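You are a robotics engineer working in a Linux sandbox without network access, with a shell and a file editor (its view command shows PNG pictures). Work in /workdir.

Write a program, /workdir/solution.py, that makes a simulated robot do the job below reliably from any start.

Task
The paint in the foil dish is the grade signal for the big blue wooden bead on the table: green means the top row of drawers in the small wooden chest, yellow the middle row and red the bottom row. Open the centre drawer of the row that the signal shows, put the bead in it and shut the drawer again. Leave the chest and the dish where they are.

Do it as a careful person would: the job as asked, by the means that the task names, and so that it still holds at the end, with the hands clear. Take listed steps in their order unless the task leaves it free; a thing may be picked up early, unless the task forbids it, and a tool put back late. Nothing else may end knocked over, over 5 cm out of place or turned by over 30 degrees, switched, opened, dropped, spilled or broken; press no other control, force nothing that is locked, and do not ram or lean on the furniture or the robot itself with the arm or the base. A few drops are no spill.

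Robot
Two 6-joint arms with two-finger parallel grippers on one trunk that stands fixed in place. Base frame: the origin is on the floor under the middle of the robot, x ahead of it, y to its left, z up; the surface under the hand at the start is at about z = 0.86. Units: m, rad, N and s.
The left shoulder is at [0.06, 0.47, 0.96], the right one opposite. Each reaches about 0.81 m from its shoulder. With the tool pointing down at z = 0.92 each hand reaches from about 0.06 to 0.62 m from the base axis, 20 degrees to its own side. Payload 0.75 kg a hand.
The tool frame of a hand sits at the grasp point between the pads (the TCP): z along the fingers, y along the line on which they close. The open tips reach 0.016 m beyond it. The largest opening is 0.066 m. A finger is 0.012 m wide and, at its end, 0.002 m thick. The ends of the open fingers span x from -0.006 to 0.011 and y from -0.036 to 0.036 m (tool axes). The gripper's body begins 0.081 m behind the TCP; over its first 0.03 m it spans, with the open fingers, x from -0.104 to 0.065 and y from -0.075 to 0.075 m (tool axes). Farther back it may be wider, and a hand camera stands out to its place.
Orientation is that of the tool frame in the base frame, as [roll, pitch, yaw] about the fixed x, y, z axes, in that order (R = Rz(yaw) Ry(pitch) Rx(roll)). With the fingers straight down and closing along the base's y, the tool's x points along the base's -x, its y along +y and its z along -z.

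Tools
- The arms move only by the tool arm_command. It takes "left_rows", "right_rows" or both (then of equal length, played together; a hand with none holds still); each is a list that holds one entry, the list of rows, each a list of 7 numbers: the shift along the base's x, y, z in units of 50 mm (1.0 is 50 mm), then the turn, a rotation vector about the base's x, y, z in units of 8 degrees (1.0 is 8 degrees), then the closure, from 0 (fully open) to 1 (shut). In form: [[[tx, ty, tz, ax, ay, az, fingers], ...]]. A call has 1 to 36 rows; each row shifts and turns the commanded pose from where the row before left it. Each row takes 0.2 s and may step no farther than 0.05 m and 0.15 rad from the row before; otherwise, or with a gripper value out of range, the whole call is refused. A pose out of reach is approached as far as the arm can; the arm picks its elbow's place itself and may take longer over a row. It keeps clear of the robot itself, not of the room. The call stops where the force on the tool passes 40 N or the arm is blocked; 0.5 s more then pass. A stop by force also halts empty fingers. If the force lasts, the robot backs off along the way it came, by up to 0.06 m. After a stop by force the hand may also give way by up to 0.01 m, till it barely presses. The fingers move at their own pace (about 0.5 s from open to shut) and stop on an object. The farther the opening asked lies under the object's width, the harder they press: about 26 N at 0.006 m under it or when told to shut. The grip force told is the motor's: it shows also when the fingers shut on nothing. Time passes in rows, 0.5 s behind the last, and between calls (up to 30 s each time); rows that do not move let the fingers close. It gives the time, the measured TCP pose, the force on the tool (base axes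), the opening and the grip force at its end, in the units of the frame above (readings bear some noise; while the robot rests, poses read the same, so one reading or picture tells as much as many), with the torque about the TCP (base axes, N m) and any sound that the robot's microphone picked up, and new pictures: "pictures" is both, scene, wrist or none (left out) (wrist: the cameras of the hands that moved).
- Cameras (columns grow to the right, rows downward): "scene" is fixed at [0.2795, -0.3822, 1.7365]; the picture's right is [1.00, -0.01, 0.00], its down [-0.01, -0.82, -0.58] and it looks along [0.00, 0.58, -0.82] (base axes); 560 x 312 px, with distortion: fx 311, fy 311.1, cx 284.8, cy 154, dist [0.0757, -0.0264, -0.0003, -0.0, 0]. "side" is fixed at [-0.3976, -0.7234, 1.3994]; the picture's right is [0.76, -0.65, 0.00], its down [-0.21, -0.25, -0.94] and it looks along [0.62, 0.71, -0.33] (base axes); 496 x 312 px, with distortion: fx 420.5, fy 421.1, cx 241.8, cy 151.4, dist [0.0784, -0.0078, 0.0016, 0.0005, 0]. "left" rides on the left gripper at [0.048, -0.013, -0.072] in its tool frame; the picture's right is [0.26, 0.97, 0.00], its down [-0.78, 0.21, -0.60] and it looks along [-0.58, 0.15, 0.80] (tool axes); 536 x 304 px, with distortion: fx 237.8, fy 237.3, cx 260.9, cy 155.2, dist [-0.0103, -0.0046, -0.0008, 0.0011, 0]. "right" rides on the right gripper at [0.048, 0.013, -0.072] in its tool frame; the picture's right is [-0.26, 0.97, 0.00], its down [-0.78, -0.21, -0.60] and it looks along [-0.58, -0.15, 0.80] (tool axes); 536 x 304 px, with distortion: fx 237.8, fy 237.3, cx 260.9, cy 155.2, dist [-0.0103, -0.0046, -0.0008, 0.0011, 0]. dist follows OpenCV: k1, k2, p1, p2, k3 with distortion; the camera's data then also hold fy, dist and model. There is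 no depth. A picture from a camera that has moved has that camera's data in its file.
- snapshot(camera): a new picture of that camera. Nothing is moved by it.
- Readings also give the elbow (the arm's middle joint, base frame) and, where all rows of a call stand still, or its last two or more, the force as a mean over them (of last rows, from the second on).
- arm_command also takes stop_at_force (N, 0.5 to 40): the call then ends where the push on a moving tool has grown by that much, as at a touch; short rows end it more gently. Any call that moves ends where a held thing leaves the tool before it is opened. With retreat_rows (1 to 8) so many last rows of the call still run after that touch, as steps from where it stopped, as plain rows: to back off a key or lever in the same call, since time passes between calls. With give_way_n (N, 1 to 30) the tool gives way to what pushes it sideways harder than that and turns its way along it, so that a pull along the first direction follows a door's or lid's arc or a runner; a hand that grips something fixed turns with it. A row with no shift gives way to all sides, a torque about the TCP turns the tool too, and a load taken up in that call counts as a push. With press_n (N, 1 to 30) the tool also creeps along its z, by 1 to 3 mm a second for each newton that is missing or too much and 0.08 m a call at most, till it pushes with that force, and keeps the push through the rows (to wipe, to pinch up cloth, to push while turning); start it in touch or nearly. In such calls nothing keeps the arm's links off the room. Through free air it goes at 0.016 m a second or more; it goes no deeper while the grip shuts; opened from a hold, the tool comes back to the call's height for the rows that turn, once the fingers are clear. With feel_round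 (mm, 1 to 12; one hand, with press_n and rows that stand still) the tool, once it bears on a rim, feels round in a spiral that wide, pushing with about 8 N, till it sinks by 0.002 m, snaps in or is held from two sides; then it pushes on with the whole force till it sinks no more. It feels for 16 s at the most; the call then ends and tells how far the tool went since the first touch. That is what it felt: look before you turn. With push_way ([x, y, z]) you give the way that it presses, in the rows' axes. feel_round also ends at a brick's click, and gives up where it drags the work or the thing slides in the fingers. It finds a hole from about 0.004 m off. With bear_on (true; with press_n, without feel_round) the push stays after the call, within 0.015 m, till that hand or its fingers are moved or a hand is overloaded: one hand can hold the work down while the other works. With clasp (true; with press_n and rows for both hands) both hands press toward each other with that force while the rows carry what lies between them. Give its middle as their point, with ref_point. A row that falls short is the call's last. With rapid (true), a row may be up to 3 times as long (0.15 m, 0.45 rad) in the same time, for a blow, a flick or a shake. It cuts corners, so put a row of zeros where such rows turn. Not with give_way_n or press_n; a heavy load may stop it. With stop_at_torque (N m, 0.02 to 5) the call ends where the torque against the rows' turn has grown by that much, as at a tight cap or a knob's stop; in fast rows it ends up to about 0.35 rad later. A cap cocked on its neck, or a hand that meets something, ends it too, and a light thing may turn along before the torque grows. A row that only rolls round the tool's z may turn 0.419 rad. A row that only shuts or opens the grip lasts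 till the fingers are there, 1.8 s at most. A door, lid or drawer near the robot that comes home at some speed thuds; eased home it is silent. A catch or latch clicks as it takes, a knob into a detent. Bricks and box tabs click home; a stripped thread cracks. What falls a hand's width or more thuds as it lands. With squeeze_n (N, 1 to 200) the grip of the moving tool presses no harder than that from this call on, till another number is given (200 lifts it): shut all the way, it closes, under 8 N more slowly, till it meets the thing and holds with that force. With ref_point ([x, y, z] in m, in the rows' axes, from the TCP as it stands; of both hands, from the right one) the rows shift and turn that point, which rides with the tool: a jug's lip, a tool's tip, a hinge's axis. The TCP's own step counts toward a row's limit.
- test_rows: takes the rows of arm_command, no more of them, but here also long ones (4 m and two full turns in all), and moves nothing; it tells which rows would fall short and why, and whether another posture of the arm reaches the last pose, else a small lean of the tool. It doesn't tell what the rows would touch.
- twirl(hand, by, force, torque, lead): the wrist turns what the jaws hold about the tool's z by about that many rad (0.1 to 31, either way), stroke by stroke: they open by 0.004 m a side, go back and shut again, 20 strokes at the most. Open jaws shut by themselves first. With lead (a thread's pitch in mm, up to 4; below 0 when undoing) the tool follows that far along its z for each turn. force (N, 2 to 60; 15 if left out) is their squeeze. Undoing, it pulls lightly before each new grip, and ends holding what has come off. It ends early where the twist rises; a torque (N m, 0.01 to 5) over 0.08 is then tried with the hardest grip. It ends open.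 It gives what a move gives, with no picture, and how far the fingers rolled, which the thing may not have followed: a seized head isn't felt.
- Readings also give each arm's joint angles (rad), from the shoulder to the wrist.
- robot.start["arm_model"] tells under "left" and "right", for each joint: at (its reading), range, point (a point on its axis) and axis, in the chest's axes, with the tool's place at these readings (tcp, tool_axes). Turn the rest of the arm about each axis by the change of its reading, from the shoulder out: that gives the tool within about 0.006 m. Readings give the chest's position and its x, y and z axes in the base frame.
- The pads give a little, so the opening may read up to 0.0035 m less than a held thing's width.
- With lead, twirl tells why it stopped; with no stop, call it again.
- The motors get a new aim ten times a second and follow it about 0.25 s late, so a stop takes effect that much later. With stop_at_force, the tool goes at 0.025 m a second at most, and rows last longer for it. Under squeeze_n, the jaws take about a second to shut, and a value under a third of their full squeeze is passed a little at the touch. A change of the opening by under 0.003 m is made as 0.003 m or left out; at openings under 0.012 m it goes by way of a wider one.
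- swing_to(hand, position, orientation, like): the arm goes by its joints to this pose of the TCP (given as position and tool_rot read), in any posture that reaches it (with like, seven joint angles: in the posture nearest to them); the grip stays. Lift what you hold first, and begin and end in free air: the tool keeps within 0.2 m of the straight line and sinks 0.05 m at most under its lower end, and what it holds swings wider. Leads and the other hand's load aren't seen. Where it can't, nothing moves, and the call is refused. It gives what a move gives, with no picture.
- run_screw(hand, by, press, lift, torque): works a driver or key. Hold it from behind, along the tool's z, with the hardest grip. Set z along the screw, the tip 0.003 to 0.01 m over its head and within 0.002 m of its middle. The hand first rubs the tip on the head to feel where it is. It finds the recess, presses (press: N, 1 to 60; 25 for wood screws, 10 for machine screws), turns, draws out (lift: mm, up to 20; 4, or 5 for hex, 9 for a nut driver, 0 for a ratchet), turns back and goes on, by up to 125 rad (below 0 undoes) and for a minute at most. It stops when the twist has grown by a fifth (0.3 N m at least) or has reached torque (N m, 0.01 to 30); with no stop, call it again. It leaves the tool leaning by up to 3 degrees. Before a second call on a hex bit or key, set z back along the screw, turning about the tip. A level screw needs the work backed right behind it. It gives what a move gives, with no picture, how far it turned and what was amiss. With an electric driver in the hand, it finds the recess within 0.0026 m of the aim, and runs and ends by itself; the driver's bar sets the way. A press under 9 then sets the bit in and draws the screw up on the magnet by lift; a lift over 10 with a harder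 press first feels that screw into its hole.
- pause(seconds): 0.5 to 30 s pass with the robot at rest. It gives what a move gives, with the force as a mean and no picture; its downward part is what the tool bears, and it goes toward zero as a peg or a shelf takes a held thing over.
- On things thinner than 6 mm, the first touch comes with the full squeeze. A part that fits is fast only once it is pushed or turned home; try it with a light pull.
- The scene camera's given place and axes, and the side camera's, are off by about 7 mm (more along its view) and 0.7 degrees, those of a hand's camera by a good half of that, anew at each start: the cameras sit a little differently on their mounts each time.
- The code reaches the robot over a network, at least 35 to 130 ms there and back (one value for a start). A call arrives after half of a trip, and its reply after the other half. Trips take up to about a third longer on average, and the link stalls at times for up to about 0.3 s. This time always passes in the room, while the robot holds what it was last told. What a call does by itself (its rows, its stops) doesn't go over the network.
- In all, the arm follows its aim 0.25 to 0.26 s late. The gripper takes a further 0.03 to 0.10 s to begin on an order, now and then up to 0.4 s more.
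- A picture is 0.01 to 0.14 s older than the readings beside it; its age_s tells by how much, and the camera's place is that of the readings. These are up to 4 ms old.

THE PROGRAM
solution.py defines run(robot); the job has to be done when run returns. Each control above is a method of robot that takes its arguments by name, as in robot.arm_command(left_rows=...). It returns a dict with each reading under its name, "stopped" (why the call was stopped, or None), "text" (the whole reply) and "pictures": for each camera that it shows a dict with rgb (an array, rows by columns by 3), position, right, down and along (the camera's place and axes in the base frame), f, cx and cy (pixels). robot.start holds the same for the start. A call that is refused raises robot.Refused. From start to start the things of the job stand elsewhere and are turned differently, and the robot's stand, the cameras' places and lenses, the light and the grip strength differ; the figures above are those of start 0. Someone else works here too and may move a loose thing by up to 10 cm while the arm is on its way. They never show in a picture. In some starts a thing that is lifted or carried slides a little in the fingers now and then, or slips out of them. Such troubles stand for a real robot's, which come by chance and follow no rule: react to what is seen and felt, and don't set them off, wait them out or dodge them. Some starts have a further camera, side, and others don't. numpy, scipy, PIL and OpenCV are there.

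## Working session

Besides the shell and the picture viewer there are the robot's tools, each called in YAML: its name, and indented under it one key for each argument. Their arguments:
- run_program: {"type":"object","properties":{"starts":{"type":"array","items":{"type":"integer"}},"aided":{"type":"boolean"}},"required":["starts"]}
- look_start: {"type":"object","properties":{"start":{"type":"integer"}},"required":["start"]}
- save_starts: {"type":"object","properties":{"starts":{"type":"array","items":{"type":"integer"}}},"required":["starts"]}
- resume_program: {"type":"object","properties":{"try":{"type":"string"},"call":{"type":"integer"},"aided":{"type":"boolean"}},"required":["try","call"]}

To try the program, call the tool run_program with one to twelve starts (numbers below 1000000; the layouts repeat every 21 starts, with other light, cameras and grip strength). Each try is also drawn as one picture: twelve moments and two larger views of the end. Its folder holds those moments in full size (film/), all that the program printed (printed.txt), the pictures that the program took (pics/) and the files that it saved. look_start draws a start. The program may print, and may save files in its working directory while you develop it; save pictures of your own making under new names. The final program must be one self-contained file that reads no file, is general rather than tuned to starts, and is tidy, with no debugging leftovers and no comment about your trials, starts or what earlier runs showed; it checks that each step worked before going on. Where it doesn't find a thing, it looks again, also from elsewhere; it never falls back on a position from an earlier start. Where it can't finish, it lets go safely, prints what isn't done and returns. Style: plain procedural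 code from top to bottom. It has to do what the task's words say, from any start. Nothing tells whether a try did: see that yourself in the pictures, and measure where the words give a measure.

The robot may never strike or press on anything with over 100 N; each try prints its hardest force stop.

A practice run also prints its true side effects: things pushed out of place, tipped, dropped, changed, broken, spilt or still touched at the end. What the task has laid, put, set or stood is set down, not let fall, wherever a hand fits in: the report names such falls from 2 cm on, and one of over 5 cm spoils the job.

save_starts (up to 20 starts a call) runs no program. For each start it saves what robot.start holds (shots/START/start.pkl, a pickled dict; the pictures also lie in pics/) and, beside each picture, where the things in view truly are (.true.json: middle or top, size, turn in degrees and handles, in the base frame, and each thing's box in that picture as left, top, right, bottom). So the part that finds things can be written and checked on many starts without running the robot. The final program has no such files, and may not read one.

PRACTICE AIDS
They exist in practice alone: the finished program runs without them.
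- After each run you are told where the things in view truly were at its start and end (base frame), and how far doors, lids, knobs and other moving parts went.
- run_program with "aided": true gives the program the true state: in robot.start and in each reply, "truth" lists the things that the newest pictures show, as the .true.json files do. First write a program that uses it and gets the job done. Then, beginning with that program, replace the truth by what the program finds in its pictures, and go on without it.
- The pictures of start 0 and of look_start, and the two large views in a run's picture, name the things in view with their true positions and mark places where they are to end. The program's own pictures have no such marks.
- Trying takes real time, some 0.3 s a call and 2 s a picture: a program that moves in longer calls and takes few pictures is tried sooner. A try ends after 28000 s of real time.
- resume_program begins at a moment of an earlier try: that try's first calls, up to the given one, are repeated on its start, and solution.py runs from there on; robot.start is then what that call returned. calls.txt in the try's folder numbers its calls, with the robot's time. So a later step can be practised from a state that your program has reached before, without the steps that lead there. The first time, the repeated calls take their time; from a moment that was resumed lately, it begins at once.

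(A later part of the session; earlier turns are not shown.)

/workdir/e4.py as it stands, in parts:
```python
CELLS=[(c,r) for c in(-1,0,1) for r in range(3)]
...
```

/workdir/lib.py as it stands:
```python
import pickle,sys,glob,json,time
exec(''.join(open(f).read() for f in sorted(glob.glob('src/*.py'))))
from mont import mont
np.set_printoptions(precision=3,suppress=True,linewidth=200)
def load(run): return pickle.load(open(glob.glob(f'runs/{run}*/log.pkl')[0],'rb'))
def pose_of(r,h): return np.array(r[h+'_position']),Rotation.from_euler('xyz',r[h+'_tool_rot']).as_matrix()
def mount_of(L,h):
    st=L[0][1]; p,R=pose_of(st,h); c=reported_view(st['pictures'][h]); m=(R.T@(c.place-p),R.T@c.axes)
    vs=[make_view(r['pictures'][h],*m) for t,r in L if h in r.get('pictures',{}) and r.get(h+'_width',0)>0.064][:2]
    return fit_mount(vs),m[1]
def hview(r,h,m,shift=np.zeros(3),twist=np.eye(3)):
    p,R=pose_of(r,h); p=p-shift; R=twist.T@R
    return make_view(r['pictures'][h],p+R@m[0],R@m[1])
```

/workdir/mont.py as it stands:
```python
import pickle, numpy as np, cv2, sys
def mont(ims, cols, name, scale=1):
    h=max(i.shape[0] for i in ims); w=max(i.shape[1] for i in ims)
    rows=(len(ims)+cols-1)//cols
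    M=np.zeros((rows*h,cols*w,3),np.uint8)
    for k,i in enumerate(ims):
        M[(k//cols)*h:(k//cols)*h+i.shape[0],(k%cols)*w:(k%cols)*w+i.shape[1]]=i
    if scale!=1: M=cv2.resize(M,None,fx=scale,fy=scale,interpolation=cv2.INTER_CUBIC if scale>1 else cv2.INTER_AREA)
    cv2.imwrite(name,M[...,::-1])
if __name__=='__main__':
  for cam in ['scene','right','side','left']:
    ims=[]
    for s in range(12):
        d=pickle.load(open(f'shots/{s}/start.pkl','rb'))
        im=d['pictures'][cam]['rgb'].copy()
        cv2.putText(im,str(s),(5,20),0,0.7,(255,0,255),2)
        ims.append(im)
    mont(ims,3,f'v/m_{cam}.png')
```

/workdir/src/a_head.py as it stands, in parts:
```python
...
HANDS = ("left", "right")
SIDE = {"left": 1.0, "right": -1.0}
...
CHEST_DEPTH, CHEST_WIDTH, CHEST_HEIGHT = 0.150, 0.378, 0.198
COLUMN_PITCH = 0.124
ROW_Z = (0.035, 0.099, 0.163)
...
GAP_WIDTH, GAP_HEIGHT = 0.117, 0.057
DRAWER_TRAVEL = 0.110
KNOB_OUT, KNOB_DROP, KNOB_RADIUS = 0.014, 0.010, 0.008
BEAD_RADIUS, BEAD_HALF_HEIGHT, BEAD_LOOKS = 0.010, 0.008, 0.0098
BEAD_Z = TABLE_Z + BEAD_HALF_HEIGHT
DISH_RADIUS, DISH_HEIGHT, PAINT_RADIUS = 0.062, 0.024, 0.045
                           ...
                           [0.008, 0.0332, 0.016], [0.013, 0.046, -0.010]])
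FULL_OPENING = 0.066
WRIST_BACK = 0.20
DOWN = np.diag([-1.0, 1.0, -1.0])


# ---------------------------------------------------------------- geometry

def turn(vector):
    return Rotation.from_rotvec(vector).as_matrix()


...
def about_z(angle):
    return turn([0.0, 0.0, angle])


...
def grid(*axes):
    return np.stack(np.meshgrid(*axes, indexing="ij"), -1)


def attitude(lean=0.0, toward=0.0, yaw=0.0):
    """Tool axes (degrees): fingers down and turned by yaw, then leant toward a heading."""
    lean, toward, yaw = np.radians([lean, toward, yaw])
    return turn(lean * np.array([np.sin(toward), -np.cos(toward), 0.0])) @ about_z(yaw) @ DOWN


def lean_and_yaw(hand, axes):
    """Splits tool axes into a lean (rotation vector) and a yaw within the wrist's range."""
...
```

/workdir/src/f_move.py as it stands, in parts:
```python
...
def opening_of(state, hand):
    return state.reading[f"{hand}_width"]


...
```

```bash
cd /workdir && python - <<'E'
s=open('src/a_head.py').read()
s=s.replace('''DRAWER_TRAVEL = 0.110
''','''DRAWER_TRAVEL, DRAWER_PULL, DRAWER_PANEL = 0.110, 0.103, 0.008
DRAWER_INSIDE, DRAWER_FLOOR = 0.104, 0.024
''')
s=s.replace('''FULL_OPENING = 0.066
WRIST_BACK = 0.20
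''','''BEAD_GRIP, KNOB_GRIP = np.array([0.003, 0.0, 0.0105]), np.array([0.003, 0.0, 0.007])
FULL_OPENING, PICK_OPENING, RELEASE_OPENING = 0.066, 0.046, 0.032
PICK_HOVER, PLACE_HOVER = 0.08, 0.09
SHOULDER = np.array([0.06, 0.47, 0.96])
ARM_LINK, ARM_REACH, WRIST_BACK = 0.303, 0.585, 0.20
''')
s=s.replace('''

# ---------------------------------------------------------------- geometry
''','''

class Unfinished(Exception):
    """A step that could not be done."""


# ---------------------------------------------------------------- geometry
''')
s+='''def attitudes_between(hand, first, last, shares):
    start, end = lean_and_yaw(hand, first), lean_and_yaw(hand, last)
    return np.array([turn([x, y, 0.0]) @ about_z(yaw) @ DOWN for x, y, yaw in start + np.outer(shares, end - start)])


def to_base(state, points):
    return state.origin + np.asarray(points) @ about_z(state.heading).T


def to_chest(state, points):
    return (points - state.origin) @ about_z(state.heading)


'''
open('src/a_head.py','w').write(s)
E
cat > src/e_plan.py <<'E'
# ---------------------------------------------------------------- planning

def hand_balls(hand, opening):
    """The hand's shape as balls in the tool frame, one (x, y, z, radius) to a row."""
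    rods = [((-0.02, 0, -0.115), (-0.06, 0, -0.12), 0.02), ((0, 0, -0.14), (0, 0, -WRIST_BACK), 0.042),
            ((0.025, -0.008 * SIDE[hand], -0.085), (0.053, -0.013 * SIDE[hand], -0.078), 0.014)]
    for side in (1, -1):
        rods += [((0.014 * side, -0.062, -0.087), (0.014 * side, 0.062, -0.087), 0.015),
                 ((-0.096, 0.009 * side, -0.108), (-0.075, 0.009 * side, -0.12), 0.019)]
        for tip_x, root_x in ((-0.001, -0.021), (0.007, 0.021)):
            pad = side * opening / 2
            tip, knuckle = (tip_x, pad + 0.001 * side, 0.015), (0.85 * root_x, pad + 0.018 * side)
            rods += [(tip, (root_x, pad + 0.007 * side, -0.04), 0.0015),
                     (tip, (0.85 * root_x, pad + 0.025 * side, -0.038), 0.0015),
                     ((*knuckle, -0.045), (*knuckle, -0.07), 0.008)]
    return np.array([[*middle, radius] for start, end, radius in rods
                     for middle in np.linspace(start, end, int(np.linalg.norm(np.subtract(end, start))
                                                               / max(0.008, radius)) + 2)])


def box_round(middle, half):
    return np.subtract(middle, half), np.add(middle, half)


def obstacles(state, out):
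    """Boxes (chest frame) round the dish, the chest, its knobs and the drawer when it stands out so far."""
    height, wall = ROW_Z[state.row], (GAP_WIDTH + DRAWER_INSIDE) / 4
    boxes = [((0, -CHEST_WIDTH / 2, 0), (CHEST_DEPTH, CHEST_WIDTH / 2, CHEST_HEIGHT)),
             box_round(to_chest(state, state.dish), (DISH_RADIUS + 0.005, DISH_RADIUS + 0.005, DISH_HEIGHT / 2)),
             box_round((DRAWER_PANEL / 2 - out, 0, height), (DRAWER_PANEL / 2, GAP_WIDTH / 2, GAP_HEIGHT / 2))]
    boxes += [box_round((-out / 2, y, height - 0.002), (out / 2, GAP_WIDTH / 2 - wall, GAP_HEIGHT / 2 - 0.002))
              for y in (wall, -wall)]
    boxes += [box_round((-KNOB_RADIUS - out * (cell == (0, state.row)), cell[0] * COLUMN_PITCH,
                         ROW_Z[cell[1]] - KNOB_DROP), KNOB_RADIUS) for cell in CELLS]
    return boxes


def solid_obstacles(state, out):
    """The same, with the drawer's inside closed to the hand."""
    return obstacles(state, out) + [box_round((-out / 2, 0, ROW_Z[state.row]),
                                              (out / 2, GAP_WIDTH / 2, GAP_HEIGHT / 2))]


def room(state, balls, places, axes, boxes):
    """For each pose, the hand's least distance to the boxes and, but for the fingers, to the table."""
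    points = to_chest(state, places[:, None] + balls[:, :3] @ axes.transpose(0, 2, 1))
    x, y, z = np.moveaxis(points, -1, 0).astype(np.float32)
    squares = np.where(balls[:, 2] < -0.03, np.maximum(z, 0) ** 2, np.float32(1))
    for low, high in np.array(boxes, np.float32):
        squares = np.minimum(squares, (x - x.clip(low[0], high[0])) ** 2 + (y - y.clip(low[1], high[1])) ** 2
                             + (z - z.clip(low[2], high[2])) ** 2)
    return (np.sqrt(squares) - balls[:, 3]).min(1)


def reachable(hand, places, axes):
    """Whether the wrist gets to each pose without being bent too far."""
    wrist = places - WRIST_BACK * axes[:, :, 2] - SHOULDER * [1, SIDE[hand], 1]
    distance, level = np.linalg.norm(wrist, axis=1), np.linalg.norm(wrist[:, :2], axis=1)
    pitch = np.arctan2(wrist[:, 2], level) - np.arccos(np.minimum(distance / (2 * ARM_LINK), 1))
    forearm = np.c_[wrist[:, :2] * (np.cos(pitch) / level)[:, None], np.sin(pitch)]
    return (distance < ARM_REACH) & (level > 0.15) & ((forearm * axes[:, :, 2]).sum(1) > -0.52)


def choose_pose(state, hand, places, axes, costs, opening, boxes, hover, enough):
    """The pose whose room, counted up to enough and on the way in from its hover, best repays its cost."""
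    balls = hand_balls(hand, opening)
    order = np.argsort(costs, kind="stable")
    order = order[(reachable(hand, places, axes) & reachable(hand, places - hover * axes[:, :, 2], axes))[order]]
    best = SimpleNamespace(place=None, axes=None, room=-1.0, score=-1.0)
    for first in range(0, len(order), 200):
        chunk = order[first:first + 200]
        rooms = np.full(len(chunk), enough)
        for back in np.linspace(0, hover, int(hover / 0.015) + 1):
            hopeful = rooms - costs[chunk] > best.score
            chunk = chunk[hopeful]
            rooms = np.minimum(rooms[hopeful],
                               room(state, balls, places[chunk] - back * axes[chunk, :, 2], axes[chunk], boxes))
        scores = rooms - costs[chunk]
        if len(chunk) and scores.max() > best.score:
            index = chunk[scores.argmax()]
            best = SimpleNamespace(place=places[index], axes=axes[index], room=rooms[scores.argmax()],
                                   score=scores.max())
    return best


def attitudes(state, leans, towards, twists):
    """All attitudes of these leans, directions from the chest's heading and twists against that direction."""
    lean, toward, twist = grid(leans, towards, twists).reshape(-1, 3).T
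    toward = toward + np.degrees(state.heading)
    return np.array([attitude(*angles) for angles in zip(lean, toward, toward + twist)])


def degrees_from(axes, preferred):
    return np.degrees(Rotation.from_matrix(axes @ preferred.T).magnitude())


def plan_look(state, hand, spot, lean):
    """A free pose at a spot of the chest frame, facing the chest with about this lean."""
    axes = attitudes(state, lean + np.arange(0, 36, 4), np.arange(-60, 61, 10), np.arange(-40, 41, 10))
    costs = 0.0002 * degrees_from(axes, about_z(state.heading) @ attitude(lean))
    return choose_pose(state, hand, np.tile(to_base(state, spot), (len(axes), 1)), axes, costs, FULL_OPENING,
                       solid_obstacles(state, state.out), 0.0, 0.025)


def plan_knob(state, hand, outs):
    """The attitude in which the hand follows the knob through these places of the drawer."""
    for toward, lean in grid(np.degrees(state.heading) + np.array([0, -10, 10, -20, 20]), (56, 50, 62)).reshape(-1, 2):
        axes = np.tile(attitude(lean, toward, toward), (len(outs), 1, 1))
        places = np.array([knob_place(state, out) for out in outs]) - axes @ KNOB_GRIP
        if reachable(hand, places, axes).all():
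            return SimpleNamespace(places=places, axes=axes)
    return None


def knob_place(state, out):
    return to_base(state, [-KNOB_OUT - out, 0.0, ROW_Z[state.row] - KNOB_DROP])


def plan_pick(state, hand, bead, out, lean=10.0):
    """A grip on a bead on the table, with level fingertips, while the drawer stands out so far."""
    axes = attitudes(state, np.arange(0, 46, 3), np.arange(-120, 121, 10), (-30, -15, -8, 0, 8, 15, 30))
    axes = axes[np.abs(axes[:, 2, 1]) < 0.1]
    costs = (0.0003 * np.abs(np.degrees(np.arccos(-axes[:, 2, 2].clip(-1, 1))) - lean)
             + 0.02 * np.abs(axes[:, 2, 1]) + 0.00002 * degrees_from(axes, DOWN))
    return choose_pose(state, hand, bead - axes @ BEAD_GRIP, axes, costs, PICK_OPENING,
                       solid_obstacles(state, out), PICK_HOVER, 0.03)


def plan_release(state, hand, out, contents):
    """Where in the drawer the hand lets the bead go: low, and clear of the chest and the contents."""
    axes = attitudes(state, np.arange(0, 41, 4), np.arange(-75, 76, 15), np.arange(-60, 61, 15))
    axes = axes[np.abs(axes[:, 2, 1]) < 0.35]
    depths = np.arange(0.022, out - DRAWER_PANEL - BEAD_RADIUS - 0.004, 0.006)
    spots = grid(-depths, (0.0, 0.018, -0.018), (0.004, 0.009, 0.014, 0.022, 0.032)).reshape(-1, 3)
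    costs = np.add.outer(0.25 * spots[:, 2] + 0.02 * np.abs(spots[:, 1]),
                         0.00003 * degrees_from(axes, about_z(state.heading) @ attitude(20)))
    beads = to_base(state, spots + [0, 0, ROW_Z[state.row] - DRAWER_FLOOR + BEAD_HALF_HEIGHT])
    return choose_pose(state, hand, (beads[:, None] - axes @ BEAD_GRIP).reshape(-1, 3),
                       np.tile(axes, (len(spots), 1, 1)), costs.ravel(), RELEASE_OPENING,
                       obstacles(state, out) + contents, PLACE_HOVER, 0.01)


def plan_way(state, hand, start, end):
    """The shortest way between two poses that keeps clear, by corners above and behind its ends."""
    balls, boxes = hand_balls(hand, opening_of(state, hand)), solid_obstacles(state, state.out)
    needed = min(0.03, room(state, balls, *map(np.array, zip(start, end)), boxes).min() - 0.002)
    detours = grid((0.0, -0.05, -0.11), (0.0,), (0.0, 0.04, 0.09, 0.15, 0.22)).reshape(-1, 3)
    detours = detours @ about_z(state.heading).T
    ways = np.array([[start[0], start[0] + first, end[0] + last, end[0]] for first in detours for last in detours])
    shares = np.linspace(0, 1, 30)
    axes = np.r_[[start[1]] * 10, attitudes_between(hand, start[1], end[1], shares), [end[1]] * 10]
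    best_score, best = -np.inf, None
    for way in ways[np.argsort(np.linalg.norm(np.diff(ways, axis=1), axis=2).sum(1), kind="stable")]:
        places = np.concatenate([np.linspace(way[leg], way[leg + 1], count) for leg, count in enumerate((10, 30, 10))])
        score = room(state, balls, places, axes, boxes).min() - 0.01 * (~reachable(hand, places, axes, 0.01)).any()
        if score > best_score:
            best_score, best = score, way
        if score >= needed:
            break
    if best_score < min(needed, 0.008):
        raise Unfinished("the hand has no clear way")
    return [(best[1], start[1]), (best[2], end[1]), end]


E
sed -i 's/^def reachable(hand, places, axes):/def reachable(hand, places, axes, stretch=0.0):/; s/(distance < ARM_REACH) \&/(distance < ARM_REACH + stretch) \&/' src/e_plan.py
sed -i 's/^COLUMN_PITCH = 0.124/CELLS = [(column, row) for column in (-1, 0, 1) for row in range(3)]\nCOLUMN_PITCH = 0.124/' src/a_head.py
cat > t17.py <<'E'
from lib import *
st=SimpleNamespace(origin=np.array([0.465,0.04,0.86]),heading=0.0,dish=np.array([0.35,-0.34,0.87]),row=1,out=0.103)
def show(n,p,h,t):
    if p.place is None: print(n,None); return
    ly=np.degrees(lean_and_yaw(h,p.axes))
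    print(n,h,'bead',(to_chest(st,p.place+p.axes@BEAD_GRIP)*1000).round(),'lean',round(np.hypot(*ly[:2])),'toward',round(np.degrees(np.arctan2(ly[0],-ly[1]))),'yaw',round(ly[2]),'room',round(p.room*1000,1),'score',round(p.score*1000,1),'t',round(time.time()-t,1))
print(len(hand_balls('left',0.03)))
for row in(1,2,0):
    st.row=row
    for h in HANDS:
        t=time.time(); show(f'release{row}',plan_release(st,h,0.101,[]),h,t)
        if row==0:
            t=time.time(); show(f'release spools',plan_release(st,h,0.101,[box_round((-0.042,y,0.029),(0.016,0.012,0.018)) for y in(-0.032,0,0.032)]),h,t)
        t=time.time(); show(f' inspect',plan_look(st,h,[-0.075,0,max(0.15,ROW_Z[row]+0.08)],8),h,t)
        for b in([0.34,-0.16],[0.361,-0.075],[0.42,-0.12],[0.3,-0.24]):
            t=time.time(); show(f'  pick{b}',plan_pick(st,h,np.array([*b,BEAD_Z]),0.103),h,t)
E
python t17.py
```

```text
129
release1 left bead [-22.   0.  87.] lean 20 toward 0 yaw 0 room 10.0 score 9.0 t 0.3
 inspect left bead [-76.  -0. 168.] lean 12 toward -10 yaw 0 room 25.0 score 24.1 t 0.0
  pick[0.34, -0.16] left bead [-125. -200.    8.] lean 36 toward -50 yaw -50 room 30.0 score 21.0 t 0.0
  pick[0.361, -0.075] left bead [-104. -115.    8.] lean 42 toward 0 yaw 8 room 24.0 score 11.7 t 0.1
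  pick[0.42, -0.12] left bead [ -45. -160.    8.] lean 36 toward -40 yaw -40 room -15.0 score -23.9 t 0.0
  pick[0.3, -0.24] None
release1 right bead [-40.  18.  92.] lean 28 toward 45 yaw 15 room 9.7 score 6.4 t 0.2
 inspect right bead [-73.   3. 169.] lean 28 toward 30 yaw 0 room 25.0 score 20.7 t 0.0
  pick[0.34, -0.16] right bead [-125. -200.    8.] lean 9 toward -20 yaw -20 room 30.0 score 29.3 t 0.1
  pick[0.361, -0.075] right bead [-104. -115.    8.] lean 27 toward 40 yaw 32 room 29.8 score 22.6 t 0.1
  pick[0.42, -0.12] right bead [ -45. -160.    8.] lean 42 toward 30 yaw 30 room 25.9 score 15.2 t 0.1
  pick[0.3, -0.24] right bead [-165. -280.    8.] lean 15 toward -90 yaw -90 room 25.0 score 21.6 t 0.1
release2 left bead [-34.   0. 151.] lean 28 toward 0 yaw 0 room 9.5 score 8.2 t 0.2
 inspect left bead [-75.  -2. 232.] lean 20 toward -30 yaw 0 room 25.0 score 22.3 t 0.0
  pick[0.34, -0.16] left bead [-125. -200.    8.] lean 36 toward -50 yaw -50 room 30.0 score 21.0 t 0.0
  pick[0.361, -0.075] left bead [-104. -115.    8.] lean 33 toward 0 yaw 0 room 28.5 score 20.9 t 0.1
  pick[0.42, -0.12] left bead [ -45. -160.    8.] lean 45 toward -30 yaw -22 room -7.4 score -20.8 t 0.1
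  pick[0.3, -0.24] None
release2 right bead [-46.  18. 161.] lean 32 toward 45 yaw 15 room 8.4 score 3.8 t 0.2
 inspect right bead [-72.   3. 233.] lean 40 toward 30 yaw 10 room 25.0 score 18.1 t 0.0
  pick[0.34, -0.16] right bead [-125. -200.    8.] lean 9 toward -20 yaw -20 room 30.0 score 29.3 t 0.1
  pick[0.361, -0.075] right bead [-104. -115.    8.] lean 27 toward 20 yaw 12 room 30.0 score 23.0 t 0.1
  pick[0.42, -0.12] right bead [ -45. -160.    8.] lean 42 toward 30 yaw 30 room 25.9 score 15.2 t 0.1
  pick[0.3, -0.24] right bead [-165. -280.    8.] lean 15 toward -90 yaw -90 room 25.0 score 21.6 t 0.1
release0 left bead [-28.   0.  41.] lean 40 toward 0 yaw 0 room 9.3 score 3.2 t 0.8
release spools left bead [-76.   0.  23.] lean 24 toward 0 yaw 0 room -1.5 score -2.6 t 1.1
 inspect left bead [-77.   0. 139.] lean 8 toward 0 yaw 0 room 25.0 score 25.0 t 0.0
  pick[0.34, -0.16] left bead [-125. -200.    8.] lean 33 toward -60 yaw -60 room 30.0 score 21.7 t 0.0
  pick[0.361, -0.075] left bead [-104. -115.    8.] lean 15 toward -70 yaw -85 room 15.5 score 10.9 t 0.1
  pick[0.42, -0.12] left bead [ -45. -160.    8.] lean 36 toward -40 yaw -40 room 5.4 score -3.4 t 0.0
  pick[0.3, -0.24] None
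release0 right bead [-28.   0.  41.] lean 40 toward 0 yaw 0 room 9.3 score 3.2 t 0.4
release spools right bead [-76.   0.  23.] lean 24 toward 15 yaw 0 room -1.5 score -2.7 t 0.5
 inspect right bead [-74.   2. 139.] lean 24 toward 30 yaw 0 room 25.0 score 21.5 t 0.0
  pick[0.34, -0.16] right bead [-125. -200.    8.] lean 9 toward -20 yaw -20 room 30.0 score 29.3 t 0.1
  pick[0.361, -0.075] right bead [-104. -115.    8.] lean 12 toward 50 yaw 58 room 30.0 score 27.6 t 0.1
  pick[0.42, -0.12] right bead [ -45. -160.    8.] lean 42 toward 30 yaw 30 room 25.9 score 15.2 t 0.1
  pick[0.3, -0.24] right bead [-165. -280.    8.] lean 15 toward -90 yaw -90 room 25.0 score 21.6 t 0.1
```

```bash
cd /workdir && python - <<'E'
s=open('src/e_plan.py').read()
a=s.index("def choose_pose"); b=s.index("def attitudes(")
s=s[:a]+'''def choose_pose(state, hand, places, axes, costs, opening, boxes, hover, least, enough):
    """The pose whose room, on the way in from its hover too, best repays its cost; None if all lack room."""
    balls = hand_balls(hand, opening)
    order = np.argsort(costs, kind="stable")
    order = order[(reachable(hand, places, axes) & reachable(hand, places - hover * axes[:, :, 2], axes))[order]]
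    best = None
    for first in range(0, len(order), 200):
        chunk = order[first:first + 200]
        rooms = np.full(len(chunk), enough)
        for back in np.linspace(0, hover, int(hover / 0.015) + 1):
            rooms = np.minimum(rooms, room(state, balls, places[chunk] - back * axes[chunk, :, 2], axes[chunk], boxes))
            hopeful = (rooms >= least) & (rooms - costs[chunk] > (best.score if best else -np.inf))
            chunk, rooms = chunk[hopeful], rooms[hopeful]
        if len(chunk):
            scores = rooms - costs[chunk]
            index = chunk[scores.argmax()]
            best = SimpleNamespace(hand=hand, place=places[index], axes=axes[index], score=scores.max(), room=rooms[scores.argmax()])
    return best


'''+s[b:]
s=s.replace("solid_obstacles(state, state.out), 0.0, 0.025)","solid_obstacles(state, state.out), 0.0, 0.012, 0.025)")
s=s.replace("PICK_HOVER, 0.03)","PICK_HOVER, 0.012, 0.03)")
s=s.replace("PLACE_HOVER, 0.01)","PLACE_HOVER, 0.004, 0.012)")
s=s.replace("np.arange(-60, 61, 15))\n    axes = axes[np.abs(axes[:, 2, 1]) < 0.35]","np.arange(-60, 61, 15))\n    axes = axes[np.abs(axes[:, 2, 1]) < 0.35]\n    axes = np.r_[axes, axes @ about_z(np.pi)]")
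s=s.replace("0.25 * spots[:, 2]","0.4 * spots[:, 2]").replace("(0.004, 0.009, 0.014, 0.022, 0.032)","(0.004, 0.008, 0.012, 0.016, 0.024, 0.032, 0.04)")
s=s.replace("depths = np.arange(0.022, out - DRAWER_PANEL - BEAD_RADIUS - 0.004, 0.006)","depths = np.arange(out - DRAWER_PANEL - BEAD_RADIUS - 0.005, 0.025, -0.004)")
s=s.replace("    rods = [((-0.02, 0","    rods = [(BEAD_GRIP, BEAD_GRIP, BEAD_RADIUS), ((-0.02, 0").replace("The hand's shape as balls","The hand's shape, with a bead in it, as balls")
s=s.replace("    return (distance < ARM_REACH + stretch) & (level > 0.15) & ((forearm * axes[:, :, 2]).sum(1) > -0.52)",
"""    roll = (axes[:, :2, 1] * wrist[:, 1::-1] * [-1, 1]).sum(1) / level
    return ((distance < ARM_REACH + stretch) & (level > 0.15)
            & ((forearm * axes[:, :, 2]).sum(1) > -0.52) & (roll > -0.9))""")
open('src/e_plan.py','w').write(s)
E
sed -i 's/if p.place is None:/if p is None:/; s/(0.016,0.012,0.018))/(0.014,0.012,0.018))/' t17.py; python t17.py | grep -v inspect
```

```text
131
release1 left bead [-46.   0.  87.] lean 16 toward 0 yaw 0 room 11.0 score 9.3 t 2.5
  pick[0.34, -0.16] left bead [-125. -200.    8.] lean 36 toward -50 yaw -50 room 30.0 score 21.0 t 0.1
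  pick[0.361, -0.075] left bead [-104. -115.    8.] lean 42 toward 0 yaw 8 room 24.0 score 11.7 t 0.1
  pick[0.42, -0.12] None
  pick[0.3, -0.24] None
release1 right bead [-38.  18.  95.] lean 28 toward 45 yaw 0 room 11.8 score 6.1 t 1.1
  pick[0.34, -0.16] right bead [-125. -200.    8.] lean 9 toward -20 yaw -20 room 30.0 score 29.3 t 0.1
  pick[0.361, -0.075] right bead [-104. -115.    8.] lean 27 toward 40 yaw 32 room 29.8 score 22.6 t 0.1
  pick[0.42, -0.12] right bead [ -45. -160.    8.] lean 42 toward 30 yaw 30 room 25.9 score 15.2 t 0.1
  pick[0.3, -0.24] right bead [-165. -280.    8.] lean 9 toward -90 yaw -90 room 22.9 score 20.8 t 0.1
release2 left bead [-34.   0. 151.] lean 28 toward 0 yaw 0 room 9.5 score 7.6 t 1.5
  pick[0.34, -0.16] left bead [-125. -200.    8.] lean 36 toward -50 yaw -50 room 30.0 score 21.0 t 0.1
  pick[0.361, -0.075] left bead [-104. -115.    8.] lean 33 toward 0 yaw 0 room 28.5 score 20.9 t 0.1
  pick[0.42, -0.12] None
  pick[0.3, -0.24] None
release2 right bead [-30.  18. 155.] lean 36 toward 30 yaw 0 room 8.1 score 3.9 t 0.7
  pick[0.34, -0.16] right bead [-125. -200.    8.] lean 9 toward -20 yaw -20 room 30.0 score 29.3 t 0.1
  pick[0.361, -0.075] right bead [-104. -115.    8.] lean 27 toward 20 yaw 12 room 30.0 score 23.0 t 0.1
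  pick[0.42, -0.12] right bead [ -45. -160.    8.] lean 42 toward 30 yaw 30 room 25.9 score 15.2 t 0.1
  pick[0.3, -0.24] right bead [-165. -280.    8.] lean 9 toward -90 yaw -90 room 22.9 score 20.8 t 0.1
release0 left bead [-30.   0.  43.] lean 40 toward 0 yaw 0 room 11.3 score 1.1 t 3.6
release spools left bead [-70.   0.  59.] lean 24 toward 0 yaw 0 room 8.4 score -7.7 t 4.0
  pick[0.34, -0.16] left bead [-125. -200.    8.] lean 33 toward -60 yaw -60 room 30.0 score 21.7 t 0.1
  pick[0.361, -0.075] left bead [-104. -115.    8.] lean 15 toward -70 yaw -85 room 15.5 score 10.9 t 0.1
  pick[0.42, -0.12] None
  pick[0.3, -0.24] None
release0 right bead [-30.   0.  43.] lean 40 toward 0 yaw 0 room 11.3 score 1.1 t 1.5
release spools right bead [-70.   0.  59.] lean 24 toward 15 yaw 0 room 7.4 score -8.9 t 1.7
  pick[0.34, -0.16] right bead [-125. -200.    8.] lean 9 toward -20 yaw -20 room 30.0 score 29.3 t 0.1
  pick[0.361, -0.075] right bead [-104. -115.    8.] lean 12 toward 50 yaw 58 room 30.0 score 27.6 t 0.1
  pick[0.42, -0.12] right bead [ -45. -160.    8.] lean 42 toward 30 yaw 30 room 25.9 score 15.2 t 0.1
  pick[0.3, -0.24] right bead [-165. -280.    8.] lean 9 toward -90 yaw -90 room 22.9 score 20.8 t 0.1
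```

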